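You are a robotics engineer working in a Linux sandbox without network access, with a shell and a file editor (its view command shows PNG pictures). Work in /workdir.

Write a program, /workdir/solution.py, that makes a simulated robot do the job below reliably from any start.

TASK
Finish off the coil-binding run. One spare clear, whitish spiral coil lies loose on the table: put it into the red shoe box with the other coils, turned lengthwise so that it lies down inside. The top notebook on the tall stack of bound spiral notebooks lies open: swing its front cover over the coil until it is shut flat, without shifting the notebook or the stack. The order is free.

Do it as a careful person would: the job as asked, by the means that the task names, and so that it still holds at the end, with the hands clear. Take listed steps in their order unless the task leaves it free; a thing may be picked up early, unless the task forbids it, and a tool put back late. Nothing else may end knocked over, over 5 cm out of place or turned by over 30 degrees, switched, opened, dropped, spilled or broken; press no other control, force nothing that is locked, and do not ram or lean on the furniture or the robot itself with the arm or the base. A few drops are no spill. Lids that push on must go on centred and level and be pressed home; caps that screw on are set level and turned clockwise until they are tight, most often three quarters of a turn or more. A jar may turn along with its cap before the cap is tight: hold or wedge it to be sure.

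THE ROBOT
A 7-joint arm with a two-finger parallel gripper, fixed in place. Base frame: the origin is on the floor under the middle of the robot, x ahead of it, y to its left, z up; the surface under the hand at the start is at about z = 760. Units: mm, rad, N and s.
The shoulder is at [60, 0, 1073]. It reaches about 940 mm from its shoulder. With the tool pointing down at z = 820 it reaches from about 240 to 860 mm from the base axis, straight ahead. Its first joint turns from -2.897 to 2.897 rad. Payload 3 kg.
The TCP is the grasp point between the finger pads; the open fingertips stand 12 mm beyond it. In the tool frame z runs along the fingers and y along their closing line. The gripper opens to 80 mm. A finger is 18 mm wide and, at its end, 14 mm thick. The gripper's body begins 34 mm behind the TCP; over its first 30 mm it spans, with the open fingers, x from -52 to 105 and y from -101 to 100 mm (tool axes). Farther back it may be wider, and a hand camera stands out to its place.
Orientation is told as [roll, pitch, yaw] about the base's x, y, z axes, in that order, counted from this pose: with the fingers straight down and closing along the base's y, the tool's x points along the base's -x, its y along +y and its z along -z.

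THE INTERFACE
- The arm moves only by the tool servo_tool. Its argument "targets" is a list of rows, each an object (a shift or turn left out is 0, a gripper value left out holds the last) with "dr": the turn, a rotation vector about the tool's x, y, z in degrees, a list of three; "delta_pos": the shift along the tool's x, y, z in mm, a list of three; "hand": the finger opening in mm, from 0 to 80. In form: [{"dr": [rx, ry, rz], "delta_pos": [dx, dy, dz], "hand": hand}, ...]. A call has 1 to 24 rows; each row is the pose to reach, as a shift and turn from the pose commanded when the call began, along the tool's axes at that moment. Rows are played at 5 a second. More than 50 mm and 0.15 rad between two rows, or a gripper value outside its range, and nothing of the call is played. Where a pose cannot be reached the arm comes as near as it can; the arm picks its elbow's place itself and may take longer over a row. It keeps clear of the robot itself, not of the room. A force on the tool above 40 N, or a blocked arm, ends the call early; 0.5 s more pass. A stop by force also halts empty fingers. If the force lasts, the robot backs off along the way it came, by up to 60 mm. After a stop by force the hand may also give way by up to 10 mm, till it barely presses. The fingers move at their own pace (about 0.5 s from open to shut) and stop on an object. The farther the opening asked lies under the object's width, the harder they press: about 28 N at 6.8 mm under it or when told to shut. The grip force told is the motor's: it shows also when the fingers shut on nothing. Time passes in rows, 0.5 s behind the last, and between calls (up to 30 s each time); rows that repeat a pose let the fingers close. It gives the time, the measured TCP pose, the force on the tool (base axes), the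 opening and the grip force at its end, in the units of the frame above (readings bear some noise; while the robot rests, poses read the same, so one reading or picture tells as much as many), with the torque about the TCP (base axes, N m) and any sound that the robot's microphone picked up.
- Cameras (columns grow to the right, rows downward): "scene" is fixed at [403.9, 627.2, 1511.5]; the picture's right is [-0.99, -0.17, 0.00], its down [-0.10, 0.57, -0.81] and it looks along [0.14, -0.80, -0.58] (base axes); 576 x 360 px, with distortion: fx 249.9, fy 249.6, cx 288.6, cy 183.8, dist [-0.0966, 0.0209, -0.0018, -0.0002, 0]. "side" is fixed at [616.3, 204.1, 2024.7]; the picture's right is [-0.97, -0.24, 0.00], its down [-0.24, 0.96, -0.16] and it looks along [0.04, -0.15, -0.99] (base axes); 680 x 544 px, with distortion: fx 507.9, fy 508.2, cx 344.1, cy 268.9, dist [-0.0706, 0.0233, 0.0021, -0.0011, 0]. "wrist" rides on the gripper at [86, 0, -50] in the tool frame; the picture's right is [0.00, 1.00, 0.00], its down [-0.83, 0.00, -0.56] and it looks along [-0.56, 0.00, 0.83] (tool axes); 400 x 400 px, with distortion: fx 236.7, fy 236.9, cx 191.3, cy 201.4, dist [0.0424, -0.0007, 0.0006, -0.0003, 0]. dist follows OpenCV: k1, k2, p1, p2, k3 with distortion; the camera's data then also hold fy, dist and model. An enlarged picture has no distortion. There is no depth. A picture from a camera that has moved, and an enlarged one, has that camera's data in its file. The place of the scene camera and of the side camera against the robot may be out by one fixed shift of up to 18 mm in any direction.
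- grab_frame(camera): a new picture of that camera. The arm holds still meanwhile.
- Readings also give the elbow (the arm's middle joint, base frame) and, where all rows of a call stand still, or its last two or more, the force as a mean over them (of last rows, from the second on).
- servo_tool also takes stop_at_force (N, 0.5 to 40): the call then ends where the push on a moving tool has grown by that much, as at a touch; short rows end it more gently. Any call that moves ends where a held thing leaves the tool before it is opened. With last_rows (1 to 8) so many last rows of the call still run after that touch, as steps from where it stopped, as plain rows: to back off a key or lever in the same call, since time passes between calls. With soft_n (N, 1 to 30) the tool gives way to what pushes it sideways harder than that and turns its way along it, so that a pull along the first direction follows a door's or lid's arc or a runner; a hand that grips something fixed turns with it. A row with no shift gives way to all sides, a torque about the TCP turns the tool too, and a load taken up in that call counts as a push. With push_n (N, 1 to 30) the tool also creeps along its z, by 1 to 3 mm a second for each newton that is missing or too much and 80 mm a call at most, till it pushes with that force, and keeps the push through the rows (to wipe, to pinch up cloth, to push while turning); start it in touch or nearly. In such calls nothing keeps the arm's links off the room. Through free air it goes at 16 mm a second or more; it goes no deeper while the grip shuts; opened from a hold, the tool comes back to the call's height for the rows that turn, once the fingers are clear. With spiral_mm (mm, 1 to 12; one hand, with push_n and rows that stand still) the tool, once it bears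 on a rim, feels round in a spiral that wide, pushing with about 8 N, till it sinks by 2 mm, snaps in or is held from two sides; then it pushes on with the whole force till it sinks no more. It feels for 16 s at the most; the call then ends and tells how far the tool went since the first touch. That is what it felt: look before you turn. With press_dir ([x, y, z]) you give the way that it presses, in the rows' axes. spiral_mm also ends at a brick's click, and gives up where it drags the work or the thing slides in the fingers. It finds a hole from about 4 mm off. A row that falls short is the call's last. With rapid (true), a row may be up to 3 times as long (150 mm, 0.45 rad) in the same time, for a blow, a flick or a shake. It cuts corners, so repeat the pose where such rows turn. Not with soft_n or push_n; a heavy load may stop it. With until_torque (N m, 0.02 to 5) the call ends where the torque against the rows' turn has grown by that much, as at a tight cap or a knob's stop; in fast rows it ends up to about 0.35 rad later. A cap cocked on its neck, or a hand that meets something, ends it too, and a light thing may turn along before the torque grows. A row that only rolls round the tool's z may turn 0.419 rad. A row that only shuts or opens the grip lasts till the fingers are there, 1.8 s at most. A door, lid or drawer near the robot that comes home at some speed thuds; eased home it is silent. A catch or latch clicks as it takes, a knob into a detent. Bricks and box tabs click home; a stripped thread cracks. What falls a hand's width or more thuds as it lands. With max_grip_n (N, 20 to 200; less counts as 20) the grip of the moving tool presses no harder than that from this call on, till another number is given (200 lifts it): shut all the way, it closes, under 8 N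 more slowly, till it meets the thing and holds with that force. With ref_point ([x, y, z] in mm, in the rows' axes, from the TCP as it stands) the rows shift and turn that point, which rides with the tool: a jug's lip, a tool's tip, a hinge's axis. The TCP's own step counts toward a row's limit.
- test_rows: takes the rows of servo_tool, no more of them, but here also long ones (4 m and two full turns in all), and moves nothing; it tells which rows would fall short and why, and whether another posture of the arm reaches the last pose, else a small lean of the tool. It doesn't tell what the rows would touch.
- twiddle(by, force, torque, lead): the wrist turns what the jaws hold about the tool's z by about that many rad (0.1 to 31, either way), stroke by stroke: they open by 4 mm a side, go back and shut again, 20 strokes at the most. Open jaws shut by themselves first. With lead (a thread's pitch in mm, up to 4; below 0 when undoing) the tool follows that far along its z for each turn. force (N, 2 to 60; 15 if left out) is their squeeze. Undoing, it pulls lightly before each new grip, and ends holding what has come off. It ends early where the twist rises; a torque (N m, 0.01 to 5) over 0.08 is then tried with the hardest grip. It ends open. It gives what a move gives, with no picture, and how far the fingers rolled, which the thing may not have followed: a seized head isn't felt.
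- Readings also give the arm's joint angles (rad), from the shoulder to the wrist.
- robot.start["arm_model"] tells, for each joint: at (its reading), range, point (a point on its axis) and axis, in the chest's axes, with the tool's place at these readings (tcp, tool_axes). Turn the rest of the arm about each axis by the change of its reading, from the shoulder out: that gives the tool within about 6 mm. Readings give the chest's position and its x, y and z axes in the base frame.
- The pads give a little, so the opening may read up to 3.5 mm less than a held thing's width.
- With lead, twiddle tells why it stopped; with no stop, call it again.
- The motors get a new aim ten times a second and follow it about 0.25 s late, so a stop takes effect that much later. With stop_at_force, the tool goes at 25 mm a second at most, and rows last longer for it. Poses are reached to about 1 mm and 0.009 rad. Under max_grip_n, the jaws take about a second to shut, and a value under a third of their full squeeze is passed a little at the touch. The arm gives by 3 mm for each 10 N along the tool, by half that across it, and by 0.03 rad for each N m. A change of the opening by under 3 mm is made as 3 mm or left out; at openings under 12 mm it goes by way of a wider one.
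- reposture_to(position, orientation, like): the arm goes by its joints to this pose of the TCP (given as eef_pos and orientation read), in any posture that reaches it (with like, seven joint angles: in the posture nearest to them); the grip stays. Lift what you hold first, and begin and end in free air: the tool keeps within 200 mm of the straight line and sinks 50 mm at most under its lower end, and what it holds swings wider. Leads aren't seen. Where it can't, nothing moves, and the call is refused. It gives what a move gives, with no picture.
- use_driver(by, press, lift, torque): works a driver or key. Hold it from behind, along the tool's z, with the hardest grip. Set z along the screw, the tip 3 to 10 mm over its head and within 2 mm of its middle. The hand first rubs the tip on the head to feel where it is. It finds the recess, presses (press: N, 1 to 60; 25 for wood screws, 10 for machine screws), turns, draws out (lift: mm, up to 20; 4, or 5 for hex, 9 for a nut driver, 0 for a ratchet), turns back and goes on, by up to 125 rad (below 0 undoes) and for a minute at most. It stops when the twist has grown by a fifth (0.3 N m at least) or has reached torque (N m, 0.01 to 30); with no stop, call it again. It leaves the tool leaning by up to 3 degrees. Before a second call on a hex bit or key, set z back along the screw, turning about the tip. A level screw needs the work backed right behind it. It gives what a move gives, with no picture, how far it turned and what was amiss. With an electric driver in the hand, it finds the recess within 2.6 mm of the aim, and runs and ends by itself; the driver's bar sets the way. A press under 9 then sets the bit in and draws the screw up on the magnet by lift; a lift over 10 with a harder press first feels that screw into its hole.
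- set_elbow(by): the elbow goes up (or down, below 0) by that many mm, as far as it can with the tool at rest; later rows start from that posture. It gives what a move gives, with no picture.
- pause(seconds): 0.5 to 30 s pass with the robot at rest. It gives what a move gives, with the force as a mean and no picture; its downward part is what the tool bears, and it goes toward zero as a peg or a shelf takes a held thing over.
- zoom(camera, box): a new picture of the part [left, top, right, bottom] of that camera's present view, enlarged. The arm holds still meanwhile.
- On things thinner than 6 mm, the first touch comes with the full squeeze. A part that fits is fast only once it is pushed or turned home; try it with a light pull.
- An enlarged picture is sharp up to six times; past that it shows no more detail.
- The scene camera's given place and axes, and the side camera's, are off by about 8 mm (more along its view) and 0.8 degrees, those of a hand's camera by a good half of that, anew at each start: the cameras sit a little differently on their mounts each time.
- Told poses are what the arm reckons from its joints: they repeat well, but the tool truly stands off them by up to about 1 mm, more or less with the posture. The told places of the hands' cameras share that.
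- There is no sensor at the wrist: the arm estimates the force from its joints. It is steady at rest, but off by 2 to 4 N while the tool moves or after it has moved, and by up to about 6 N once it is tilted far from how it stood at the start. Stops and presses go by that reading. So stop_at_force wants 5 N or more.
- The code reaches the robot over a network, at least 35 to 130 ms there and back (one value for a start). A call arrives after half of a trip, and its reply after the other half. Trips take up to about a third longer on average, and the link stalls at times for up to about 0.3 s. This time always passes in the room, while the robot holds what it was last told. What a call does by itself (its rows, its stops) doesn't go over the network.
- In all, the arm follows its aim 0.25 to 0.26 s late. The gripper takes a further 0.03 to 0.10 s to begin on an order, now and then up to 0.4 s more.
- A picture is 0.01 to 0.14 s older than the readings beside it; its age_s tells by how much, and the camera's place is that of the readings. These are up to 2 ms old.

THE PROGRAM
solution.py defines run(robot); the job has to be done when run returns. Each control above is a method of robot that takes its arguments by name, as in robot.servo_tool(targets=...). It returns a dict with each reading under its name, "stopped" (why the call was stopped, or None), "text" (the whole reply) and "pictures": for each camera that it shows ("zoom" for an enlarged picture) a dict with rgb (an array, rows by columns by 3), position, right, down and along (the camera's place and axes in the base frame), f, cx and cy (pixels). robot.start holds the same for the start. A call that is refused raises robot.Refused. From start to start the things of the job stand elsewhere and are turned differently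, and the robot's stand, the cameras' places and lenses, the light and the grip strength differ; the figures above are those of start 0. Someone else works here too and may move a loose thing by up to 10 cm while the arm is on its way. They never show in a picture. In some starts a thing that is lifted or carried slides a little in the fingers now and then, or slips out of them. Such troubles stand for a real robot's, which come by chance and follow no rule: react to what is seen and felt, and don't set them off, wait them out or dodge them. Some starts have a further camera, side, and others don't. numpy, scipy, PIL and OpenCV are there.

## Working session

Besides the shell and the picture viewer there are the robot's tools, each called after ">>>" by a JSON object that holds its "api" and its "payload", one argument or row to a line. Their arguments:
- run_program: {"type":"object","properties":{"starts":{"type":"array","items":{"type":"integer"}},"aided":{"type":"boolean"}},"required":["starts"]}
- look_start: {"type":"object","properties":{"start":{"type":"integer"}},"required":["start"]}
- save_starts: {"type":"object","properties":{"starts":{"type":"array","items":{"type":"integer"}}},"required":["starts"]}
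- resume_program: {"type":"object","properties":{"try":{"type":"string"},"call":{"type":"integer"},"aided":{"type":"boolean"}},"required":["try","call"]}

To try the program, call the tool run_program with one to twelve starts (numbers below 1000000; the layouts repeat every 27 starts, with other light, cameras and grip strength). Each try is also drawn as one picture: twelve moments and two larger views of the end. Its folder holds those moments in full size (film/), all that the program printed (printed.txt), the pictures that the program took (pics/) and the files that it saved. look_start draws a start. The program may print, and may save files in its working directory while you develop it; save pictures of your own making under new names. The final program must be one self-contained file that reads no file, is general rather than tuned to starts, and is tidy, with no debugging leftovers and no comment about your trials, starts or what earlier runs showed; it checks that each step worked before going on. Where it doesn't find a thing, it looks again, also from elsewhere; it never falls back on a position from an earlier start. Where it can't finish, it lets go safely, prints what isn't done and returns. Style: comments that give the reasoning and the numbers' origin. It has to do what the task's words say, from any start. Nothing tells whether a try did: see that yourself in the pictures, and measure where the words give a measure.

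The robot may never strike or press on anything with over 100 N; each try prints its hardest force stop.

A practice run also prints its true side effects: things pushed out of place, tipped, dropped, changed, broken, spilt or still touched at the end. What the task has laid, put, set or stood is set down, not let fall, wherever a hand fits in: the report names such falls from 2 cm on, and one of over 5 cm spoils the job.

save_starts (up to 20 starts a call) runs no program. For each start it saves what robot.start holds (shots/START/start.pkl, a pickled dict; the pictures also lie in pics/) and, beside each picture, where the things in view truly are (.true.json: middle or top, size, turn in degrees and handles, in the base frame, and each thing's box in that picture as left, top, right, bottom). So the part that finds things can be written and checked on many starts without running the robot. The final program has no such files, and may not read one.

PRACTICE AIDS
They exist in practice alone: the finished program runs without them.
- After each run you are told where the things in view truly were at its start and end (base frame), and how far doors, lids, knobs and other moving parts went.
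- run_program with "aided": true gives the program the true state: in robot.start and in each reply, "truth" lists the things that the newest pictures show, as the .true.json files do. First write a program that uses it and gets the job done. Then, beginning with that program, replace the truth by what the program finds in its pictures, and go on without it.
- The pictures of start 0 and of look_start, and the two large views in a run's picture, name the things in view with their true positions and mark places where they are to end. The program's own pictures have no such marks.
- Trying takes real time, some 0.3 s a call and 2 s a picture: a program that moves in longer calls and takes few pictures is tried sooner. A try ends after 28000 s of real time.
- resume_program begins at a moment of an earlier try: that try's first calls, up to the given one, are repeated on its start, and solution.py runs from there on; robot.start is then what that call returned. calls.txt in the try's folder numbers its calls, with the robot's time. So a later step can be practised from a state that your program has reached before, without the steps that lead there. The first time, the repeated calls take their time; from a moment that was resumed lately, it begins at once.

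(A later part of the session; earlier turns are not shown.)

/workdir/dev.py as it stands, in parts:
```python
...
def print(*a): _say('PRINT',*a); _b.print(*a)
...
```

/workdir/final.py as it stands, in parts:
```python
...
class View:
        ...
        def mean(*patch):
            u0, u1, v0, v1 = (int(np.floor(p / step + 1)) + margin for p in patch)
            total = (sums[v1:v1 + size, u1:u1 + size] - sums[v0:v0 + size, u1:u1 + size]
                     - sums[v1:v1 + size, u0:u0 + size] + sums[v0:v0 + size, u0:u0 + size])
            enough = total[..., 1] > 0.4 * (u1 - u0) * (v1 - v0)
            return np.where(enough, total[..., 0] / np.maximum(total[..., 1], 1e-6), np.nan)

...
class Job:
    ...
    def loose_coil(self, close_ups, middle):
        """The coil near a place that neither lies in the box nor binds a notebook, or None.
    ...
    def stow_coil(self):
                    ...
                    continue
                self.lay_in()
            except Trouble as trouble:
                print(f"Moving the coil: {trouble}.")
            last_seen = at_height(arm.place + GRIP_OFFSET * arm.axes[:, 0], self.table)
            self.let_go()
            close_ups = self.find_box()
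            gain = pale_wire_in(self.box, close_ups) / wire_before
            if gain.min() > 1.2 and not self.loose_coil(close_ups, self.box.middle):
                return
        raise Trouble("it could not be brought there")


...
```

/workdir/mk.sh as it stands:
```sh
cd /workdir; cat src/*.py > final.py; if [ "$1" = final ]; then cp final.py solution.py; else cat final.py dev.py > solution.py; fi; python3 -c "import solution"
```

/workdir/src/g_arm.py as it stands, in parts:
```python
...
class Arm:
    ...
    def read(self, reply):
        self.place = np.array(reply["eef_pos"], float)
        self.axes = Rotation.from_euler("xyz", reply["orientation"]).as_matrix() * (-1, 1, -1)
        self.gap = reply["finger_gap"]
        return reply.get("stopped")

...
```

```bash
cd /workdir && ls runs | tail -50; python3 mg.py runs/02[1-4]_* 2>&1 | tail -60
```

```text
020_start1005
020_start1006
020_start1007
020_start1008
020_start1009
020_start1010
020_start1011
020_start1012
021_start54
021_start55
021_start56
021_start59
021_start61
021_start63
022_start1013
022_start1014
022_start1015
022_start1016
022_start1017
022_start1018
022_start1019
022_start1020
022_start1021
022_start1022
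022_start1023
022_start1024
023_start1025
023_start1026
023_start1027
023_start20031
023_start20038
023_start31007
023_start44412
023_start58123
023_start67001
023_start78890
023_start81234
023_start99871
024_start100005
024_start100012
024_start200003
024_start20038
024_start300007
024_start400009
024_start500014
024_start600020
024_start700001
024_start800017
024_start900023
024_start999998
54 nb.69/.86 e(1,1,3) ERRIndexError('list index out of range') !!PRINT inject [-7  7 -9]
55 nb.73/.83 e(0,-1,4) ERRIndexError('list index out of range') !!PRINT inject [-7 -7 -9]
56 nb.43/.63 e(-1,1,1) ERRIndexError('list index out of range') !!PRINT inject [ 7 -7  5]
59 nb.52/.67 e(-1,1,0) ERRIndexError('list index out of range') !!PRINT inject [ 7 -7 -9]
61 nb.42/.60/.58/.57/.57/.57/.57/.39/.44/.58/.56 e(-1,4,-1) ERRIndexError('list index out of range') !!fit_notebook -> None !!fit_notebook -> None !!fit_notebook -> None !!fit_notebook -> None !!fit_notebook -> None !!   STOP ['look_from'] [645.2, -56.3, 1324.6] time_s: 94.4 !!   STOP ['look_from'] [646.7, -57.4, 1323.2] time_s: 95.2 !!   STOP ['look_from'] [651.9, -81.0, 1322.9] time_s: 96.3 !!fit_notebook -> None !!PRINT inject [7 7 5]
63 nb.57/.71 e(0,1,3) ERRIndexError('list index out of range') !!PRINT inject [-7  7 -9]
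1013 nb.43/.56 e(-1,2,1) sh.98/.27 bx.53/.53/.55 e(0,1) c.38e(0,3,-2) st.26 f1,5,1,9 d8 s8..10 g1.65
1014 nb.71/.85 e(-1,2,3) sh.99/.42 bx.57/.61/.61 e(0,1) c.37e(1,3,-1) st.25 f1,4,1,10 d6 s8..10 g1.62
1015 nb.61/.78 e(-2,3,3) sh.98/.36 bx.53/.57/.58 e(-3,0) c.36e(-2,-1,-3) st.22 f1,7,1,1,1,11 d8 s8..25 g1.65
1016 nb.67/.82/.66/.81 e(0,2,4) sh.98/.38 bx.64/.66/.66 e(4,2) c.36e(0,3,-1) st.24 f0,5,1,10 d10 s5..10 g1.50 !!unmoved -> False !!swing_cover RAISED Trouble('it is not where it was seen') !!PRINT Swinging the cover: it is not where it was seen. !!lies_shut -> False
1017 nb.60/.73 e(-2,0,2) sh.99/.34 bx.61/.63/.64 e(-1,-1) c.37e(0,1,-1) st.31 f1,4,0,10 d7 s8..11 g1.60
1018 nb.47/.71/.71 e(-3,2,0) sh.98/.34 bx.44/.38/.37 e(-1,0) c.38e(-2,0,-4) st.21 f0,6,0,10 d8 s7..10 g1.50
1019 nb.64/.82 e(0,3,2) sh.99/.39 bx.57/.64/.64 e(1,2) c.38e(0,2,-1) st.30 f1,5,1,11 d7 s8..11 g1.46
1020 nb.66/.82 e(0,2,2) sh.99/.40 bx.41/.43/.43 e(1,0) c.35e(1,2,-2) st.22 f0,6,1,1,10 d12 s7..15 g1.67
1021 nb.68/.86 e(0,3,2) sh.98/.40 bx.50/.48/.47 e(2,0) c.35e(2,3,-0) st.29 f1,5,1,1,10 d7 s8..13 g1.43
1022 nb.65/.82 e(-2,1,5) sh.99/.40 bx.61/.64/.63 e(2,2) c.36e(-1,1,-1) st.27 f0,5,0,11 d5 s8..12 g1.34
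1023 nb.52/.68 e(-1,0,2) sh.98/.33 bx.57/.52/.53 e(0,-1) c.38e(0,1,-1) st.30 f1,5,1,11 d8 s6..11 g1.44
1024 nb.68/.83 e(0,3,2) sh.97/.46 bx.72/.67/.69 e(0,1) c.35e(0,3,-1) st.28 f1,4,1,10 d8 s9..12 g1.56 !!fit_hold -> None
1025 nb.67/.83 e(0,0,3) sh.99/.39 bx.57/.60/.60 e(2,1) c.38e(2,2,-1) st.31 f1,5,1,11 d11 s7..10 g1.27
1026 nb.62/.81 e(-2,1,1) sh.98/.35 bx.55/.66/.68 e(-1,0) c.38e(-1,1,-2) st.26 f0,6,0,1,9 d7 s8..15 g1.35 !!fit_hold -> None !!fit_hold -> None
1027 nb.60/.76 e(-1,0,2) sh.98/.33 bx.52/.46/.46 e(1,-1) c.37e(0,0,-2) st.29 f1,4,1,9 d6 s8..10 g1.35
20031 nb.56/.73 e(-2,0,3) sh.98/.38 bx.64/.58/.59 e(-1,1) c.39e(0,0,-0) st.30 f1,4,1,10 d9 s7..10 g1.43
20038 nb.47/.66 e(3,0,4) sh.97/.29 bx.54/.59/.52/.60 e(3,-1) c.35e(3,2,-2) st.26 f1,5,1,51,1,1,1,10 d10 s7..29 g1.45
31007 nb.67/.84 e(-2,2,2) sh.99/.39 bx.59/.61/.61 e(0,1) c.35e(0,3,-1) st.26 f0,5,1,1,11 d11 s8..13 g1.57
44412 nb.75/.84 e(-1,1,2) sh.99/.44 bx.58/.53/.54 e(1,0) c.37e(1,1,-2) st.27 f1,5,1,10 d10 s6..11 g1.61
58123 nb.51/.73 e(0,1,-2) sh.98/.34 bx.39/.36/.37 e(1,0) c.35e(2,2,-3) st.24 f1,7,1,10 d9 s8..10 g1.63
67001 nb.51/.66 e(0,1,3) sh.98/.29 bx.61/.62/.62 e(0,0) c.38e(2,2,-0) st.32 f1,4,1,10 d8 s8..10 g1.73
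78890 nb.42/.61 e(-1,0,1) sh.97/.30 bx.62/.66/.68 e(0,0) c.36e(1,1,-2) st.23 f2,6,1,10 d6 s8..11 g1.62 !!fit_hold -> None
81234 nb.49/.68 e(-3,0,-1) sh.99/.29 bx.61/.66/.65 e(-3,-1) c.38e(-1,-1,-1) st.30 f1,4,1,11 d7 s7..10 g1.40
99871 nb.71/.84 e(2,1,1) sh.98/.47 bx.55/.55/.54 e(2,-1) c.36e(2,0,-1) st.30 f1,5,0,10 d8 s8..12 g1.54
100005 nb.64/.79 e(-2,2,1) sh.98/.40 bx.60/.54/.56 e(0,0) c.37e(0,1,-2) st.29 f1,5,0,10 d8 s7..11 g1.50
100012 nb.49/.62 e(-1,1,-0) sh.98/.30 bx.53/.57/.57 e(1,0) c.38e(0,2,-3) st.24 f1,6,1,1,9 d8 s9..13 g1.58
200003 nb.64/.84 e(-1,1,2) sh.99/.40 bx.64/.64/.65 e(0,1) c.37e(1,1,-1) st.30 f1,4,1,11 d9 s7..11 g1.55
20038 nb.47/.66 e(2,0,2) sh.97/.29 bx.55/.60/.60 e(3,-1) c.34e(2,1,-1) st.28 f0,5,0,9 d8 s5..9 g1.33
300007 nb.63/.78 e(1,1,2) sh.99/.35 bx.46/.53/.53 e(0,1) c.36e(2,1,-2) st.31 f1,5,1,9 d10 s7..10 g1.48
400009 nb.42/.59 e(-2,2,2) sh.96/.29 bx.49/.53/.52 e(3,1) c.38e(1,2,-1) st.31 f1,5,1,1,1,10 d11 s6..28 g1.42
500014 nb.55/.72 e(0,0,2) sh.98/.32 bx.56/.51/.52 e(3,-2) c.38e(1,1,-1) st.29 f1,4,1,10 d7 s8..10 g1.56
600020 nb.66/.80 e(-1,1,1) sh.99/.40 bx.66/.70/.69 e(1,2) c.38e(1,2,-2) st.29 f1,5,1,11 d8 s9..10 g1.68 !!fit_hold -> None
700001 nb.50/.61 e(-2,-1,-0) sh.98/.29 bx.61/.63/.64 e(-1,0) c.38e(0,-1,-1) st.32 f1,5,1,10 d7 s6..10 g1.36 !!fit_hold -> None
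800017 nb.65/.83 e(-1,0,4) sh.98/.38 bx.42/.49/.49 e(2,-1) c.38e(0,0,-1) st.29 f1,5,1,9 d8 s8..10 g1.69
900023 nb.37/.54 e(0,1,1) sh.98/.27 bx.56/.65/.65 e(2,2) c.38e(2,1,-1) st.29 f1,4,1,0,10 d7 s9..17 g1.27
999998 nb.62/.78 e(-2,3,3) sh.99/.40 bx.59/.64/.64 e(0,3) c.37e(0,3,-1) st.29 f0,5,1,0,11 d13 s8..21 g1.19 !!measure_coil -> None !!measure_coil -> None !!measure_coil -> None !!measure_coil -> None !!measure_coil -> None !!measure_coil -> None !!measure_coil -> None
```

```bash
cd /workdir && python3 - <<'E'
import re,glob,numpy as np
for r in sorted(glob.glob('runs/0[12]*')):
    try: t=open(r+'/log.txt').read()
    except: continue
    W=[np.array(eval(x)) for x in re.findall(r'pale_wire_in -> (\[.*)',t)]
    if len(W)>1 and W[0].size==4:
        print(r[5:], ' | '.join('%.2f %.2f'%((w/W[0]).min(),(w/W[0]).mean()) for w in W[1:]), end=' ;; ')
E
```

```text
015_start64 1.72 1.78 ;; 015_start65 1.84 1.89 ;; 015_start66 1.39 1.53 ;; 015_start67 1.79 1.91 ;; 015_start68 1.36 1.48 ;; 015_start69 1.53 1.61 ;; 016_start66 1.36 1.58 ;; 016_start70 1.80 1.89 ;; 016_start71 1.66 1.74 ;; 016_start72 1.61 1.68 ;; 017_start54 0.96 1.36 ;; 017_start55 1.15 1.53 | 1.09 1.47 ;; 017_start57 0.83 1.29 ;; 017_start58 1.00 2.14 | 1.56 1.66 ;; 017_start60 0.99 1.38 | 1.47 1.67 ;; 017_start63 0.94 0.98 ;; 018_start54 0.95 0.99 | 1.59 1.65 ;; 018_start55 1.00 1.02 | 1.74 1.80 ;; 018_start56 1.35 1.40 ;; 018_start57 0.93 0.98 | 1.52 1.63 ;; 018_start58 1.47 1.64 ;; 018_start59 0.95 1.07 | 0.99 1.48 | 1.67 1.75 ;; 018_start60 1.49 1.67 ;; 018_start61 0.88 0.96 | 1.34 1.58 ;; 019_start54 1.57 1.62 ;; 019_start55 1.72 1.76 ;; 019_start56 1.36 1.50 ;; 019_start59 1.78 1.84 ;; 019_start62 1.54 1.67 ;; 019_start63 1.30 1.38 ;; 022_start1013 1.65 1.81 ;; 022_start1014 1.62 1.69 ;; 022_start1015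 1.65 1.80 ;; 022_start1016 1.50 1.61 ;; 022_start1017 1.60 1.72 ;; 022_start1018 1.50 1.71 ;; 022_start1019 1.46 1.54 ;; 022_start1020 1.67 1.75 ;; 022_start1021 1.43 1.51 ;; 022_start1022 1.34 1.65 ;; 022_start1023 1.44 1.62 ;; 022_start1024 1.56 1.64 ;; 023_start1025 1.27 1.46 ;; 023_start1026 1.35 1.47 ;; 023_start1027 1.35 1.66 ;; 023_start20031 1.43 1.57 ;; 023_start20038 1.45 1.68 ;; 023_start31007 1.57 1.64 ;; 023_start44412 1.61 1.74 ;; 023_start58123 1.63 1.79 ;; 023_start67001 1.73 1.84 ;; 023_start78890 1.62 1.73 ;; 023_start81234 1.40 1.63 ;; 023_start99871 1.54 1.67 ;; 024_start100005 1.50 1.56 ;; 024_start100012 1.58 1.64 ;; 024_start200003 1.55 1.72 ;; 024_start20038 1.33 1.64 ;; 024_start300007 1.48 1.66 ;; 024_start400009 1.42 1.49 ;; 024_start500014 1.56 1.77 ;; 024_start600020 1.68 1.74 ;; 024_start700001 1.36 1.76 ;; 024_start800017 1.69 1.77 ;; 024_start900023 1.27 1.43 ;; 024_start999998 1.19 1.49 ;; 
```

```bash
cd /workdir && python3 - <<'E'
p='src/i_job.py'; s=open(p).read()
old="""            if gain.min() > 1.2 and not self.loose_coil(close_ups, self.box.middle):
                return
"""
new="""            all_along = gain.min() > 1.1 and gain.mean() > 1.2
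            if all_along and not self.loose_coil(close_ups, self.box.middle):
                return
"""
assert old in s; s=s.replace(old,new)
open(p,'w').write(s)
E
sh mk.sh final && cmp final.py solution.py && wc -l solution.py && awk 'length>100' solution.py | wc -l && sed -n 1,420p solution.py
```

```text
1146 solution.py
0
"""Shut the open notebook on the tall stack, then lay the loose coil in the shoe box.

The notebook comes first because its open cover overhangs the way to the coil. Everything is
measured with the wrist camera, which gets close and is there in every room. It has no depth,
so models of known size are fitted to pictures from several places. Lengths are in mm and
places in the base frame; the sizes of the things are their measured ones.
"""
import collections
import contextlib
import itertools

import cv2
import numpy as np
from scipy import ndimage, optimize
from scipy.spatial.transform import Rotation

UP = np.array([0.0, 0.0, 1.0])
SHOULDER = np.array([60.0, 0.0, 1073.0])


# ---- Geometry

def unit(v):
    v = np.asarray(v, float)
    return v / np.linalg.norm(v)


def turn(axis, angle):
    return Rotation.from_rotvec(unit(axis) * angle).as_matrix()


def heading(angle):
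    return np.array([np.cos(angle), np.sin(angle), 0.0])


def angle_of(v):
    return np.arctan2(v[1], v[0])


def bearing(p):
    return angle_of(p - SHOULDER)


def wrap(angle):
    return (angle + np.pi) % (2 * np.pi) - np.pi


def at_height(p, z):
    return np.array([p[0], p[1], z])


def on_sight(eye, points, z):
    """Where the lines from an eye through points reach the height z."""
    sights = points - eye
    return eye + sights * ((z - eye[..., 2]) / sights[:, 2])[:, None]


def tool_axes(z, y):
    """Tool axes (as columns) with the fingers along z, closing as nearly along y as can be."""
    z = unit(z)
    y = unit(y - z * (y @ z))
    return np.column_stack([np.cross(y, z), y, z])


def climb(score, start, steps):
    """The parameters near a start that score highest, to a tenth of the first steps."""
    size = len(start)
    best = optimize.minimize(
        lambda x: -score(start + x * steps), np.zeros(size), method="Nelder-Mead",
        options={"initial_simplex": np.eye(size + 1, size, -1), "xatol": 0.1, "fatol": np.inf})
    return start + best.x * steps


# ---- Pictures

class View:
    """One picture with its camera. `mount` is the camera's true turn and shift against the
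    told ones, in its own axes; all views share it. `hidden` are hulls that block the view."""

    def __init__(self, picture, mount, hidden=()):
        self.rgb = np.ascontiguousarray(picture["rgb"])
        self.told_axes = np.column_stack([picture[k] for k in ("right", "down", "along")])
        self.told_place = np.array(picture["position"], float)
        self.focal = np.array([picture["f"], picture.get("fy", picture["f"])], float)
        self.centre = np.array([picture["cx"], picture["cy"]], float)
        self.dist = np.array(picture.get("dist", np.zeros(5)), float)
        self.mount = mount
        # Whitish wire stands out most in red, and in a log whatever the light's strength.
        self.log_red = np.log(self.rgb[..., 0].astype(np.float32) + 12)
        self.free = np.ones(self.rgb.shape[:2], np.float32)
        for corners in hidden:
            pixels = self.project(corners)
            pixels = pixels[np.isfinite(pixels[:, 0])].astype(np.int32)
            if len(pixels):
                cv2.fillConvexPoly(self.free, cv2.convexHull(pixels), 0)

    def pose(self, mount=None):
        mount = self.mount if mount is None else mount
        return (self.told_place + self.told_axes @ mount[3:],
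                self.told_axes @ Rotation.from_rotvec(mount[:3]).as_matrix())

    def project(self, points):
        """Pixels of base-frame points; NaN for those behind or far beside the camera."""
        place, axes = self.pose()
        local = (points - place) @ axes
        depth = np.where(local[..., 2] > 10, local[..., 2], np.nan)
        x, y = local[..., 0] / depth, local[..., 1] / depth
        r2 = x * x + y * y
        r2 = np.where(r2 < 4, r2, np.nan)
        k1, k2, p1, p2, k3 = self.dist
        gain = 1 + r2 * (k1 + r2 * (k2 + r2 * k3))
        bent = np.stack([x * gain + 2 * p1 * x * y + p2 * (r2 + 2 * x * x),
                         y * gain + 2 * p2 * x * y + p1 * (r2 + 2 * y * y)], -1)
        return bent * self.focal + self.centre

    def sights(self, pixels):
        """Unit lines of sight of pixels, in the camera's axes."""
        plain = ((pixels - self.centre) / self.focal).reshape(-1, 1, 2)
        flat = cv2.undistortPoints(plain, np.eye(3), self.dist)[:, 0]
        lines = np.column_stack([flat, np.ones(len(flat))])
        return lines / np.linalg.norm(lines, axis=1, keepdims=True)

    def sample(self, image, points):
        """An image's values at a 2-D array of base-frame points, and which are in view."""
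        pixels = np.nan_to_num(self.project(points), nan=-9).astype(np.float32)
        values = cv2.remap(image, pixels, None, cv2.INTER_LINEAR)
        return values, cv2.remap(self.free, pixels, None, cv2.INTER_LINEAR) > 0.99


def finger_hulls(place, axes, gap):
    """Corners of two hulls that hold the fingers (18 by 14 at the tip) with 3 mm to spare."""
    hulls = []
    for side in (-1, 1):
        corners = [(x, side * (gap / 2 + y), z) for x in (-13, 13)
                   for y, z in ((-3, 15), (17, 15), (-3, -12), (34, -36), (8, -36))]
        hulls.append(place + np.array(corners) @ axes.T)
    return hulls


def landmarks(view):
    """Lines of sight and descriptors of a picture's distinct spots."""
    grey = cv2.createCLAHE(2.0, (4, 4)).apply(cv2.cvtColor(view.rgb, cv2.COLOR_RGB2GRAY))
    free = cv2.erode(view.free, np.ones((9, 9))).astype(np.uint8)
    finder = cv2.SIFT_create(1200, contrastThreshold=0.015, enable_precise_upscale=True)
    spots, descriptors = finder.detectAndCompute(grey, free)
    if len(spots) < 2:
        return np.zeros((0, 3)), np.zeros((0, 128), np.float32)
    descriptors = np.sqrt(descriptors / descriptors.sum(1, keepdims=True))
    return view.sights(np.array([s.pt for s in spots])), descriptors


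def calibrate(views, mount):
    """Refine the camera's mount in place, so that the lines of sight of spots seen in two
    pictures meet. As told, it is too far out for a 42 mm opening round a 30 mm coil."""
    marks = [landmarks(v) for v in views]
    index, sight = [], []
    for i, j in itertools.combinations(range(len(views)), 2):
        if np.linalg.norm(views[i].told_place - views[j].told_place) < 60 or not len(marks[j][0]):
            continue
        for best, second in cv2.BFMatcher().knnMatch(marks[i][1], marks[j][1], k=2):
            if best.distance < 0.8 * second.distance:
                index.append((i, j))
                sight.append((marks[i][0][best.queryIdx], marks[j][0][best.trainIdx]))
    if len(index) < 50:
        return
    index, sight = np.array(index), np.array(sight)

    def meet(candidate):
        """By how many pixels each pair of lines misses, and how far away."""
        poses = [v.pose(candidate) for v in views]
        places = np.array([p[0] for p in poses])[index]
        lines = np.einsum("nkij,nkj->nki", np.array([p[1] for p in poses])[index], sight)
        a, b, base = lines[:, 0], lines[:, 1], places[:, 1] - places[:, 0]
        normal = np.cross(a, b)
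        reach = np.sum(np.cross(base, b) * normal, 1) / np.sum(normal * normal, 1)
        spread = np.hypot(np.linalg.norm(np.cross(base, a), axis=1),
                          np.linalg.norm(np.cross(base, b), axis=1))
        return np.sum(base * normal, 1) / spread * views[0].focal[0], reach

    likely = np.repeat([0.008, 4.5], 3)  # the mount's stated error, rad and mm
    for gate, noise in ((8, 1.5), (2.5, 0.5), (1.2, 0.3)):  # false pairs drop out step by step
        miss, reach = meet(mount)
        good = (np.abs(miss) < gate) & (reach > 150) & (reach < 1500)
        fit = optimize.least_squares(lambda m: np.r_[meet(m * likely)[0][good] / noise, 2 * m],
                                     mount / likely, loss="soft_l1")
        mount[:] = fit.x * likely


# ---- Finding shapes on level planes

def paleness(view):
    """The weakest colour channel, 1 for the picture's white: high on paper, low on the blue
    table top and on printed covers."""
    weakest = view.rgb.min(2).astype(np.float32)
    return np.minimum(weakest / max(np.percentile(weakest, 98), 120), 1).astype(np.float32)


def warmth(view, channel=0):
    """Log of red (or of another channel) over blue, whatever the brightness: about -1 on the
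    table top, 0 on card."""
    rgb = view.rgb.astype(np.float32) + 8
    return np.log(rgb[..., channel] / rgb[..., 2])


def plan(middle, half, step, z):
    """A square of points on a level plane: x along the columns, y along the rows."""
    line = np.arange(-half, half + step / 2, step)
    x, y = np.meshgrid(middle[0] + line, middle[1] + line)
    return np.dstack([x, y, np.full_like(x, z)])


def lay_out(views, measure, points):
    """Each view's image of a measure, laid on a plane; NaN where the view does not show it."""
    samples = [view.sample(measure(view), points) for view in views]
    return np.array([np.where(seen, values, np.nan) for values, seen in samples])


Guess = collections.namedtuple("Guess", "place angle mark", defaults=(0.0, 0.0))


def scan(layer, points, rate, turn_step, keep=1):
    """Try a pattern at every place and turn of a plan. `rate(mean)` gives its marks, where
    mean(u0, u1, v0, v1) is the layer's mean over that patch of the pattern (NaN if most of it
    is unseen). Returns the best separate guesses, with the angle of u."""
    size, step = len(layer), points[0, 1, 0] - points[0, 0, 0]
    seen = ~np.isnan(layer)
    both = np.dstack([np.where(seen, layer, 0), seen]).astype(np.float32)
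    best, best_angle = np.full(layer.shape, -9.0, np.float32), np.zeros(layer.shape)
    margin = int(260 / step)  # half the largest pattern
    for degrees in np.arange(0, 180, turn_step):
        spin = cv2.getRotationMatrix2D((size / 2 - 0.5,) * 2, float(degrees), 1)
        padded = cv2.copyMakeBorder(cv2.warpAffine(both, spin, (size, size)), *[margin] * 4, 0)
        sums = cv2.integral(padded, sdepth=cv2.CV_64F)

        def mean(*patch):
            u0, u1, v0, v1 = (int(np.floor(p / step + 1)) + margin for p in patch)
            total = (sums[v1:v1 + size, u1:u1 + size] - sums[v0:v0 + size, u1:u1 + size]
                     - sums[v1:v1 + size, u0:u0 + size] + sums[v0:v0 + size, u0:u0 + size])
            enough = total[..., 1] > 0.4 * (u1 - u0) * (v1 - v0)
            return np.where(enough, total[..., 0] / np.maximum(total[..., 1], 1e-6), np.nan)

        marks = np.nan_to_num(rate(mean), nan=-9).astype(np.float32)
        marks = cv2.warpAffine(marks, spin, (size, size), borderValue=-9,
                               flags=cv2.INTER_NEAREST | cv2.WARP_INVERSE_MAP)
        best_angle[marks > best] = np.radians(degrees)
        best = np.maximum(best, marks)
    guesses = []
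    for _ in range(keep):
        spot = np.unravel_index(best.argmax(), best.shape)
        guesses.append(Guess(points[spot], best_angle[spot], best[spot]))
        best[np.linalg.norm(points - points[spot], axis=2) < 150] = -9
    return guesses


def border(mean, a, b, near, far):
    """Means of four strips that lie `near` to `far` outside a rectangle of half sizes a, b."""
    return np.array([mean(a + near, a + far, -b, b), mean(-a - far, -a - near, -b, b),
                     mean(-a, a, b + near, b + far), mean(-a, a, -b - far, -b - near)])


class Panel:
    """A level rectangle; `size` runs along u, then v."""

    def __init__(self, middle, angle, size):
        self.middle, self.angle, self.size = np.array(middle, float), float(angle), size
        self.u, self.v = heading(angle), heading(angle + np.pi / 2)

    def sides(self):
        """Each side's outward direction, its distance from the middle and its length."""
        a, b = self.size
        return (self.u, a / 2, b), (self.v, b / 2, a), (-self.u, a / 2, b), (-self.v, b / 2, a)

    def distance(self, points):
        """How far points lie outside it, seen from above."""
        offset = np.abs((points - self.middle) @ np.column_stack([self.u, self.v]))
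        return np.linalg.norm(np.maximum(offset - np.array(self.size) / 2, 0), axis=-1)

    def near(self, other, slack):
        """Whether another lies in the same place, out to 200 mm from its middle."""
        turned = 200 * abs(self.u @ other.v)
        return max(np.linalg.norm(self.middle - other.middle), turned) < slack

    def inside(self, margin, step):
        """A grid of points on it, with u along the columns."""
        u, v = np.meshgrid(*(np.arange(margin - s / 2, s / 2 - margin, step) for s in self.size))
        return self.middle + u[..., None] * self.u + v[..., None] * self.v


def fit_panel(views, measure, panel, least_fall, reaches=(20, 10, 5, 3), keep_height=False):
    """Fit a panel to the edges where a measure falls on leaving it, looking ever less far
    around. Returns it with the share of each side that lies on such an edge (NaN if unseen)."""
    images = [measure(view) for view in views]
    for reach in reaches:
        offsets = np.arange(-reach - 2, reach + 2.1, 0.5)
        found, side_of, eye, tried = [], [], [], np.zeros(4)
        for view, image in zip(views, images):
            for side, (out, distance, length) in enumerate(panel.sides()):
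                along = np.arange(8 - length / 2, length / 2 - 7, 5.0)
                edge = panel.middle + out * distance + along[:, None] * np.cross(UP, out)
                values, seen = view.sample(image, edge[:, None] + offsets[:, None] * out)
                smooth = ndimage.gaussian_filter(values, (0.7, 1.5))
                fall = np.where(seen[:, :-8] & seen[:, 8:], smooth[:, :-8] - smooth[:, 8:], 0)
                shown = seen[:, len(offsets) // 2 - 4] & seen[:, len(offsets) // 2 + 4]
                clear = shown & (fall.max(1) > least_fall)
                tried[side] += shown.sum()
                found.append((edge + offsets[4:-4][fall.argmax(1), None] * out)[clear])
                side_of += [side] * clear.sum()
                eye += [view.pose()[0]] * clear.sum()
        if len(side_of) < 12:
            return panel, np.zeros(4)
        found, side_of, eye = np.concatenate(found), np.array(side_of), np.array(eye)

        def moved(change):
            shift = change[:3] * (1, 1, not keep_height)
            return Panel(panel.middle + shift, panel.angle + change[3] / 150, panel.size)

        def misses(change):
            shifted = moved(change)
            out, distance, _ = (np.array(part)[side_of] for part in zip(*shifted.sides()))
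            points = on_sight(eye, found, shifted.middle[2])
            return np.sum((points - shifted.middle) * out, 1) - distance

        fit = optimize.least_squares(lambda c: np.r_[misses(c), 0.02 * c], np.zeros(4),
                                     loss="cauchy", f_scale=reach / 4)
        on_edge = np.bincount(side_of, np.abs(misses(fit.x)) < 2.5, 4)
        panel = moved(fit.x)
    return panel, np.where(tried >= 8, on_edge / np.maximum(tried, 1), np.nan)


def unmoved(view, measure, panel, least_fall, slack):
    """Whether a picture shows edges of a panel, both ways, about where they were."""
    seen, edges = fit_panel([view], measure, panel, least_fall, (10, 5, 3), keep_height=True)
    return np.all((edges > 0.4).reshape(2, 2).any(0)) and seen.near(panel, slack)


# ---- Finding the notebook

LEAF = (200.0, 275.0)  # a notebook leaf, across and along the binding
LEAF_OFFSET = 105.0    # from the binding's axis to the middle of a leaf
LEAF_DROP = 8.0        # the open cover lies this far under that axis, the shut one as far over it
LEAF_EDGE = 0.08       # the least fall in paleness from a leaf to the leaves under it


class Notebook:
    """`hinge` is the middle of the binding's axis, `along` runs along it away from the robot
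    and `outward` from it across the open cover."""

    def __init__(self, hinge, outward):
        self.hinge, self.outward = hinge, outward
        self.along = np.cross(outward, UP) * np.sign(np.cross(outward, UP) @ (hinge - SHOULDER))
        to_cover = LEAF_OFFSET * outward - LEAF_DROP * UP
        self.cover = Panel(hinge + to_cover, angle_of(outward), LEAF)
        self.page = Panel(hinge - to_cover, angle_of(outward), LEAF)


def guess_notebook(views, table, middle=(150, 0), half=1200):
    """Places where a raised, level patch as big as two leaves is white from everywhere, with
    a darker binding down its middle."""
    a, b = LEAF_OFFSET + LEAF[0] / 2, LEAF[1] / 2

    def rate(mean):
        inside = np.min([mean(u, u + 175, v, v + 130) for u in (5 - a, a - 180)
                         for v in (5 - b, b - 135)], 0)
        around = border(mean, a, b, 8, 40)
        around = np.where(np.isnan(around), 0.7 * inside, around)
        binding = mean(-10, 10, -b, b)
        return inside - around.mean(0) + 0.5 * (inside - binding)

    guesses = []
    for height in range(150, 360, 25):  # any stack that is taller than the shoe box
        points = plan(middle, half, 8, table + height)
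        guesses += scan(np.fmin.reduce(lay_out(views, paleness, points)), points, rate, 6)
    return sorted(guesses, key=lambda guess: -guess.mark)


def fit_notebook(views, guess):
    """The open notebook near a guess, or None. The cover is the lower leaf, by the thickness
    of the pages. Only its near and outer edges have to be crisp: the binding frays the inner
    one, and the far one may have a white wall behind it."""
    leaves = [Panel(guess.place + side * heading(guess.angle), guess.angle, LEAF)
              for side in (-LEAF_OFFSET, LEAF_OFFSET)]
    fits = [fit_panel(views, paleness, leaf, LEAF_EDGE, (30, 20, 10, 5, 3)) for leaf in leaves]
    (cover, edges), (page, _) = sorted(fits, key=lambda fit: fit[0].middle[2])
    apart = cover.middle - page.middle
    if abs(abs(apart @ cover.u) - 2 * LEAF_OFFSET) > 20 or not -30 < apart[2] < -6:
        return None
    outward = cover.u * np.sign(apart @ cover.u)
    book = Notebook(cover.middle - LEAF_OFFSET * outward + LEAF_DROP * UP, outward)
    at_corner = [out @ (outward - book.along) > 0 for out, _, _ in cover.sides()]
    return book if np.all(edges[at_corner] > 0.5) else None


def lies_shut(views, book):
    """Whether a printed face lies flat where the white page was, give or take 6 mm. Two
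    pictures laid on its plane agree by over 0.9, on one 20 mm off by about 0.5."""
    def smooth_paleness(view):
        return cv2.GaussianBlur(paleness(view), (0, 0), 1)

    for lift in (0, -3, 3, -6):
        layers = lay_out(views, smooth_paleness, book.page.inside(20, 2) + lift * UP)
        first, second = layers[:, np.isfinite(layers).all(0)]
        printed = len(first) > layers[0].size / 2 and np.median(first) < 0.7
        if printed and np.corrcoef(first, second)[0, 1] > 0.75:
            return True
    return False


# ---- Finding the coil

COIL_LENGTH, COIL_HALF = 287.0, 15.0  # its length and half its outer width
COIL_RADIUS, COIL_PITCH = 13.9, 9.69  # of the wire's middle line, a right-handed helix
CLEAR_MATCH = 0.17                    # a coil matches that helix by 0.25 to 0.4, print by under 0.1


class Coil:
    """A straight coil; `match` tells how clearly pictures showed its turns there."""

    def __init__(self, middle, direction, match=0.0):
        self.middle, self.direction, self.match = np.array(middle, float), unit(direction), match
```

```bash
cd /workdir && sed -n 420,860p solution.py
```

```text
    def ends(self):
        return self.middle + np.outer((-0.5, 0.5), self.direction * COIL_LENGTH)

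    def across(self):
        """The level direction across it, then the upward one."""
        side = unit(np.cross(UP, self.direction))
        return np.array([side, np.cross(self.direction, side)])


def coil_through(points):
    return Coil(points.mean(0), points[1] - points[0])


def wire(view):
    """How far things up to 8 pixels wide stand out brightly."""
    return np.minimum(cv2.morphologyEx(view.log_red, cv2.MORPH_TOPHAT, np.ones((9, 9))), 1)


def glints(view):
    """The same for a coil too far off to show its turns, but only on the blue table top."""
    rgb = np.log(cv2.GaussianBlur(view.rgb.astype(np.float32), (0, 0), 0.7) + 12)
    ground = cv2.morphologyEx(rgb, cv2.MORPH_OPEN, np.ones((13, 13)))
    on_blue = np.clip((ground[..., 2] - ground[..., 0] - 0.15) / 0.15, 0, 1)
    return np.minimum(rgb[..., 0] - ground[..., 0], 0.6) * on_blue


def band(length, pick_side):
    """A pattern for scan: a band as wide as a coil that is bright all over, unlike a paper
    strip, and brighter than that one of its sides which `pick_side` picks."""
    def rate(mean):
        inside = np.min([mean(u, u + length / 4, v, v + 12)
                         for u in np.arange(-2, 2) * length / 4 for v in (-12, 0)], 0)
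        return inside - pick_side(*(mean(-length / 2, length / 2, v, v + 16) for v in (-38, 22)))
    return rate


def guess_coil(views, table):
    """Places where a coil may lie on the table, those that show a helix first."""
    points = plan((150, 0), 900, 4, table + COIL_HALF)
    layers = lay_out(views, glints, points)
    layer = np.ma.masked_invalid(layers).mean(0).filled(np.nan)
    guesses = scan(layer, points, band(280, np.fmax), 3, keep=4)
    return sorted(guesses, reverse=True,
                  key=lambda g: fit_coil(views, Coil(g.place, heading(g.angle)), 12).match)


def winding(view, coil, beyond=0):
    """Brightness on the coil's surface, weighed against its helix. Gives ten places to a turn
    along it, for each a complex number whose angle is the helix's roll, and the share of that
    ring which is in view."""
    along = np.arange(-COIL_LENGTH / 2 - beyond, COIL_LENGTH / 2 + beyond, COIL_PITCH / 10)
    around = np.linspace(0, 2 * np.pi, 20, endpoint=False)
    ring = COIL_RADIUS * np.column_stack([np.cos(around), np.sin(around)]) @ coil.across()
    surface = coil.middle + along[:, None, None] * coil.direction + ring
    values, seen = view.sample(view.log_red, surface)
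    seen = ndimage.minimum_filter1d(seen, 11, axis=0)
    ripple = np.clip((values - ndimage.uniform_filter1d(values, 10, axis=0)) / 0.2, -1, 1) * seen
    helix = np.exp(1j * (2 * np.pi * along[:, None] / COIL_PITCH - around))
    return along, (ripple * helix).mean(1), seen.mean(1)


def helix_match(views, coil):
    """How clearly the pictures show a helix on the part of a coil that is in view. Fewer than
    8 turns could match by chance, so they count for less."""
    windings = [winding(view, coil) for view in views]
    return np.mean([abs(signal.sum()) / max(seen.sum(), 80) for _, signal, seen in windings])


def fit_coil(views, coil, reach, in_depth=False):
    """Shift each end of a coil sideways by up to about `reach`, and `in_depth` also up or
    down, until its turns match best; then slide it lengthwise to where the turns end."""
    ways = coil.across()[:1 + in_depth]

    def moved(shifts):
        return coil_through(coil.ends() + shifts.reshape(-1, 2).T @ ways)

    def score(shifts):
        return helix_match(views, moved(shifts))

    grid = itertools.product(np.arange(-reach, reach + 1, 6.0), repeat=2)
    start = max((np.pad(shifts, (0, 2 * in_depth)) for shifts in grid), key=score)
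    coil = moved(climb(score, start, 3))

    agreement = shown = 0
    for view in views:
        along, signal, seen = winding(view, coil, beyond=70)
        inner = np.abs(along) < COIL_LENGTH / 2
        agreement += np.real(signal * np.exp(-1j * np.angle(signal[inner].sum())))
        shown += seen
    if (shown[inner] > 0.3).sum() < 60:
        return coil
    # Each place votes for being coil by how far it exceeds 40 % of the coil's own level.
    level = agreement[inner].sum() / shown[inner].sum()
    votes = np.convolve(agreement - 0.4 * level * shown, np.ones(inner.sum()), "same")
    votes = np.where(np.abs(along) < 70, votes - 1e-3 * level * np.abs(along), -np.inf)
    slide = along[votes.argmax()]
    covered = np.flatnonzero((np.abs(along - slide) < COIL_LENGTH / 2) & (shown > 0.3))
    match = min(agreement[third].sum() / max(shown[third].sum(), 1)
                for third in np.array_split(covered, 3))
    return Coil(coil.middle + slide * coil.direction, coil.direction, match)


def pale_coils(close_ups, table, middle):
    """The pale coils around a place, at any height and slope, since one that has fallen may
    lean on something. A band in one picture leaves only the heights of its ends open, and the
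    size of the turns and the other picture settle those."""
    points = plan(middle, 300, 3, table + 80)
    heights = np.array(list(itertools.product(table + np.arange(COIL_HALF, 220, 10), repeat=2)))
    coils = []
    for view in close_ups:
        eye = view.pose()[0]
        for guess in scan(lay_out([view], wire, points)[0], points, band(200, np.fmin), 3, keep=2):
            line = guess.place + np.outer((-90, 90), heading(guess.angle))
            coil = max((coil_through(on_sight(eye, line, z)) for z in heights),
                       key=lambda candidate: helix_match(close_ups, candidate))
            for _ in range(2):
                coil = fit_coil(close_ups, coil, 6, in_depth=True)
            coils.append(coil)
    return sorted((coil for coil in coils if coil.match > CLEAR_MATCH), key=lambda c: -c.match)


def clutter(views, points, coil):
    """Where on a plan above the table no picture shows the table top through it. The top's
    colour is taken from beside the coil."""
    layers = np.stack([lay_out(views, lambda view: warmth(view, k), points) for k in (0, 1)], -1)
    offset = points - coil.middle
    aside = np.abs(offset @ coil.across()[0])
    near = (aside < 70) & (np.abs(offset @ coil.direction) < COIL_LENGTH / 2)
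    table_colour = np.nanmedian(layers[:, near].reshape(-1, 2), 0)
    bare = (np.abs(layers - table_colour) < (0.3, 0.12)).all(-1).any(0) | (near & (aside < 22))
    return ndimage.binary_opening(~bare, np.ones((5, 5)))  # paper strips are narrower


# ---- Finding the box

BOX = (315.0, 185.0)  # the shoe box's rim, outside
BOX_HEIGHT, BOX_WALL = 112.0, 3.0
BOX_EDGE = 0.2        # the least fall in cardness at the rim


def cardness(view):
    """0 on the box's bare inside and rim, falling towards its red outside and the table."""
    return -np.minimum(np.abs(warmth(view) - 0.2), 0.9)


def guess_box(views, table, middle=(150, 0), half=900):
    """Places at rim height where a frame of bare card of the box's size has table around it.
    One side may have the floor behind it, which has the colour of card."""
    points = plan(middle, half, 6, table + BOX_HEIGHT)
    a, b = BOX[0] / 2, BOX[1] / 2

    def rate(mean):
        falls = border(mean, a, b, -21, -3) - border(mean, a, b, 3, 21)
        return np.sort(np.nan_to_num(falls), 0)[:3].mean(0)

    return scan(np.fmin.reduce(lay_out(views, cardness, points)), points, rate, 4, keep=3)


def fit_box(views, guess):
    """The box's rim near a guess, or None. Pictures give its height to about 4 mm, so the
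    guess's height is kept unless they clearly contradict it."""
    free, edges = fit_panel(views, cardness, Panel(guess.place, guess.angle, BOX), BOX_EDGE)
    if np.sum(edges > 0.5) < 3:
        return None
    if abs(free.middle[2] - guess.place[2]) > 12:
        return free
    start = Panel(at_height(free.middle, guess.place[2]), free.angle, BOX)
    return fit_panel(views, cardness, start, BOX_EDGE, (5, 3), keep_height=True)[0]


def pale_wire_in(box, close_ups):
    """How much pale wire lies on the box's floor in each quarter of its length."""
    points = box.inside(5, 1)[:, 12:-13] - (BOX_HEIGHT - 1.5 * COIL_HALF) * UP
    amount = 0
    for view in close_ups:
        values, seen = view.sample(view.log_red, points)
        narrow = cv2.morphologyEx(values, cv2.MORPH_TOPHAT, np.ones((1, 11)))
        # The gaps in dark coils are narrow too, but no brighter than the floor at large.
        bright = np.minimum(narrow, values - np.median(values)) * seen
        amount += np.maximum(bright - 0.1, 0).sum(0).reshape(4, -1).mean(1)
    return amount


def is_inside(coil, box, below_rim):
    """With both ends under the rim, a coil whose middle is inside cannot cross a wall."""
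    return box.distance(coil.middle) == 0 and coil.ends()[:, 2].max() < box.middle[2] - below_rim


# ---- The arm

class Trouble(Exception):
    """A step did not work out."""


CAMERA = np.array([86.0, 0.0, -50.0])  # the wrist camera, in tool axes
CAMERA_TILT = np.radians(34.2)         # between its line of sight and the fingers
BODY = 34.0                            # from the TCP back to the gripper's body
TOUCH = 6                              # N; the force estimate is off by up to 4 N in motion


def wrist_twist(place, axes):
    """How far the last joint is from the middle of its range, where the tool's yaw is 45
    degrees left of its bearing. It can go 2.8 rad either way."""
    return wrap(angle_of(axes[:, 1]) - np.pi / 2 - bearing(place) - np.pi / 4)


def camera_pose(eye, target, yaw):
    """The tool pose that shows a target 14 degrees over the picture's middle, which is the
    middle of the part that the fingers leave free."""
    sight = unit(target - eye)
    right = tool_axes(sight, heading(yaw + np.pi / 2))[:, 1]
    axes = tool_axes(turn(right, CAMERA_TILT - np.radians(14)) @ sight, right)
    return eye - axes @ CAMERA, axes


class Arm:
    def __init__(self, robot):
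        self.robot = robot
        self.mount = np.zeros(6)
        self.read(robot.start)

    def read(self, reply):
        self.place = np.array(reply["eef_pos"], float)
        self.axes = Rotation.from_euler("xyz", reply["orientation"]).as_matrix() * (-1, 1, -1)
        self.gap = reply["finger_gap"]
        return reply.get("stopped")

    def follow(self, poses, step=40, hand=None, **options):
        """Go through poses in straight lines, within a row's limits of 50 mm and 0.15 rad.
        Returns why the arm stopped early, or None."""
        rows, place, axes = [], self.place, self.axes
        for goal, goal_axes in poses:
            spin = Rotation.from_matrix(axes.T @ goal_axes).as_rotvec()
            count = int(max(np.linalg.norm(goal - place) / step, np.linalg.norm(spin) / 0.12)) + 1
            for part in np.arange(1, count + 1) / count:
                rows.append((place + (goal - place) * part,
                             axes @ Rotation.from_rotvec(spin * part).as_matrix()))
            place, axes = goal, goal_axes
        for first in range(0, len(rows), 24):
            targets = [self.row(*pose, hand) for pose in rows[first:first + 24]]
            stopped = self.read(self.robot.servo_tool(targets=targets, **options))
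            if stopped:
                return stopped
        return None

    def row(self, place, axes, hand):
        row = {"delta_pos": ((place - self.place) @ self.axes).tolist(),
               "dr": Rotation.from_matrix(self.axes.T @ axes).as_rotvec(degrees=True).tolist()}
        return row if hand is None else {**row, "hand": hand}

    def sweep(self, poses, **options):
        """Go through poses in free air, where any stop means trouble."""
        stopped = self.follow(poses, **options)
        if stopped:
            raise Trouble(stopped)

    def go(self, place, axes=None, **options):
        """Move in free air. A wide turn is split, so that it keeps to the wrist's range."""
        axes = self.axes if axes is None else axes
        swing = (wrist_twist(place, axes) - wrist_twist(self.place, self.axes)
                 + wrap(bearing(place) - bearing(self.place)))
        halfway = ((self.place + place) / 2, turn(UP, swing / 2) @ self.axes)
        self.sweep([halfway, (place, axes)] if abs(swing) > 2.5 else [(place, axes)], **options)

    def rise(self, height):
        if self.place[2] < height:
            self.go(at_height(self.place, height))

    def feel(self, place, axes=None):
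        """Move slowly towards a place until something is touched. Returns the distance left.
        A stop may be the noise of the force estimate, so it counts once it repeats."""
        axes = self.axes if axes is None else axes
        for repeat in range(6):
            before = self.place
            stopped = self.follow([(place, axes)], stop_at_force=TOUCH)
            if not stopped or (repeat and np.linalg.norm(self.place - before) < 3):
                break
        return np.linalg.norm(place - self.place)

    def grip(self, opening):
        """The gentlest grip there is, 20 N, carries the coil; it takes 7 rows to close."""
        self.read(self.robot.servo_tool(targets=[{"hand": opening}] * 7, max_grip_n=20))

    def lift_elbow(self):
        """The elbow drifts sideways over long moves; high up it is clear of the stack."""
        self.read(self.robot.set_elbow(by=200))

    def picture(self):
        picture = self.robot.grab_frame(camera="wrist")["pictures"]["wrist"]
        return View(picture, self.mount, finger_hulls(self.place, self.axes, self.gap))

    def close_up(self):
        """An enlarged picture around the spot that camera_pose aims at."""
        picture = self.robot.zoom(camera="wrist", box=[70, 20, 310, 260])["pictures"]["zoom"]
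        return View(picture, self.mount)


# ---- Poses of the hand

FORK = 44.0  # finger opening round the cover: it rests on one finger and is never squeezed


def cover_pose(book, angle, finger, out=0.0):
    """The tool pose that forks the cover's near outer corner when it is `angle` degrees from
    open. `finger` is where the corner lies between the fingers, from 1 (on the one that lifts
    it) to -1 (on the one that lowers it); `out` draws the fork off the cover's edge."""
    axis = np.cross(book.outward, UP)
    swing = turn(axis, np.radians(angle))
    corner = (book.hinge - LEAF[1] / 2 * book.along
              + swing @ ((LEAF_OFFSET + LEAF[0] / 2 + out) * book.outward - LEAF_DROP * UP))
    # Over the upright cover the fingers point down and 30 degrees away from the robot. The hand
    # rolls only two thirds as far as the cover, so its wide body stays off the stack.
    left = np.cross(UP, book.along)
    upright = tool_axes(book.along * np.sin(np.pi / 6) - UP * np.cos(np.pi / 6), left)
    axes = turn(axis, np.radians(angle - 90) * 2 / 3) @ upright
    # The fingertips reach some 25 mm over the corner, which allows for 10 mm of error.
    in_fork = (8, finger * FORK / 2 * (left @ book.outward), -16)
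    return corner + 5 * swing @ book.outward - axes @ in_fork, axes


GRIP_OFFSET = 100.0    # from the coil's middle to where it is held
GRIP_DEPTH = 7.0       # the coil's axis lies this far beyond the TCP, as the table allows
SLOPE = np.radians(9)  # of the coil against the tool's x, so that its far end is set down first
ROLL = np.radians(23)  # the hand is wider than the box; rolled this far, one end of it dips in

Hold = collections.namedtuple("Hold", "depth slope aside skew", defaults=(0.0, 0.0))


def held_coil(place, axes, hold):
    """The coil in a hand at this pose."""
    direction = axes @ (np.cos(hold.slope), hold.skew, np.sin(hold.slope))
    return Coil(place + axes @ (0, hold.aside, hold.depth) + GRIP_OFFSET * direction, direction)


def fit_hold(view, place, axes):
    """How the coil lies in the fingers, or None if the picture does not show it there."""
    def score(hold):
        return helix_match([view], held_coil(place, axes, Hold(*hold)))

    grid = itertools.product(range(3, 20, 4), np.arange(-0.5, 1.2, 0.04), (-3, 0, 3), (0,))
    starts = sorted(grid, key=score)[-3:]
    best = max((climb(score, np.array(s), np.array([3, 0.02, 2, 0.02])) for s in starts), key=score)
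    return Hold(*best) if score(best) > CLEAR_MATCH else None


def leaning(direction, toward, roll):
    """Tool axes with x along a direction and the fingers rolled `toward` one side of down."""
    z = toward * np.sin(roll) + unit(direction * direction[2] - UP) * np.cos(roll)
    return tool_axes(z, np.cross(z, direction))


def crowding(place, axes, book):
    """A cost that passes 1 where the wrist, 230 mm behind the TCP and some 70 mm thick on
    each side, comes within 125 mm of the tall stack."""
    wrist = place + axes @ (25, 0, -230)
    return np.exp((125 - book.page.distance(wrist)) / 15) if book else 0


def plan_grasps(coil, views, table, box, book):
    """Tool poses (on the coil's axis) that take it near one end: the best first, then ever
    safer ones. Leaning the hand raises one end of its wide body over whatever stands beside the
    coil, but makes the grip shallower."""
    points = plan(coil.middle, 300, 5, table + 45)
    tops = np.where(clutter(views, points, coil), table + 60, -np.inf)  # about a pile of books
    for panel in (box, book.page) if book else (box,):
        tops[panel.distance(points) == 0] = panel.middle[2]
    x, y = np.meshgrid(np.arange(-55, 106, 10.0), np.arange(-100, 101, 10.0))
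    underside = np.column_stack([x.ravel(), y.ravel(), np.full(x.size, -BODY - GRIP_DEPTH)])
    options = []
    for sign, degrees in itertools.product((1, -1), (0, 13, -13, 20, -20)):
        direction = sign * coil.direction
        if direction[2] > 0.15:
            continue  # the low end of a leaning coil may be out of reach in the box
        place = coil.middle - GRIP_OFFSET * direction
        axes = leaning(direction, sign * coil.across()[0], np.radians(degrees))
        axes = axes @ turn((0, 1, 0), SLOPE)
        body = place + underside @ axes.T
        column, row = np.round((body - points[0, 0])[:, :2].T / 5).astype(int)
        risk = np.sum(np.exp((tops[row, column] - body[:, 2]) / 25)) / 18
        risk += crowding(place, axes, book)
        twist = abs(wrist_twist(place, axes))
        options.append((risk + (degrees / 13) ** 2 + (twist / 1.9) ** 6, risk, twist, place, axes))
    chain = []
    for _, risk, twist, place, axes in sorted(options, key=lambda option: option[0]):
        if not chain or (risk < chain[-1][0] and twist < 2.6):
            chain.append((risk, place, axes))
    return [grasp[1:] for grasp in chain]


def plan_drop(box, book):
    """The hand's pose with the coil as low in the box as the rim allows."""
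    options = []
    for direction, toward in itertools.product((box.u, -box.u), (box.v, -box.v)):
        axes = leaning(direction, toward, ROLL)
        # The gripper's body is lopsided: its +y end needs the hand nearer to the wall.
        from_wall = 38.0 if axes[:, 1] @ toward < 0 else 44.0
        # The far end is aimed a quarter of the way across, between the first two coils.
        far = COIL_LENGTH / 2 + GRIP_OFFSET
        skew = (BOX[1] / 4 - from_wall + far * np.sin(SLOPE) * np.sin(ROLL)) / far
        axes = turn(np.cross(toward, direction), skew) @ axes
        sunk = (BODY + GRIP_DEPTH + from_wall * np.sin(ROLL)) / np.cos(ROLL)
        # The coil has 22 mm of play lengthwise; the body needs 15 of them at the held end.
        place = (box.middle - (GRIP_OFFSET - 4) * direction - sunk * UP - GRIP_DEPTH * axes[:, 2]
                 + (BOX[1] / 2 - BOX_WALL - from_wall) * toward)
        # Within 500 mm of the robot, fingers that point away from it straighten the wrist.
        outward = heading(bearing(place))
        straight = max(toward @ outward, 0) * np.exp((500 - (place - SHOULDER) @ outward) / 80)
        cost = (wrist_twist(place, axes) / 1.7) ** 6 + straight + crowding(place, axes, book)
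        options.append((cost, place, axes))
    return min(options, key=lambda option: option[0])[1:]


# ---- The job

class Job:
    def __init__(self, robot):
        self.arm = Arm(robot)
        self.table = 760.0  # as told; the box's rim checks it
        self.views, self.overview = [], []
        self.book = self.box = self.hold = None

    # Looking

    def look_from(self, stations, enlarged=False):
        """Pictures from each (eye, target, yaw), and enlarged ones if asked for. The first 16
        or so are enough to calibrate the mount."""
        views, close_ups = [], []
        for station in stations:
            self.arm.go(*camera_pose(*station))
            views.append(self.arm.picture())
            if enlarged:
                close_ups.append(self.arm.close_up())
        if len(self.views) < 16:
            self.views += views
            calibrate(self.views, self.arm.mount)
        return (views, close_ups) if enlarged else views

    def survey(self, spread):
        """Three pictures outward and three downward, `spread` rad to either side."""
        self.arm.rise(self.table + 450)
```

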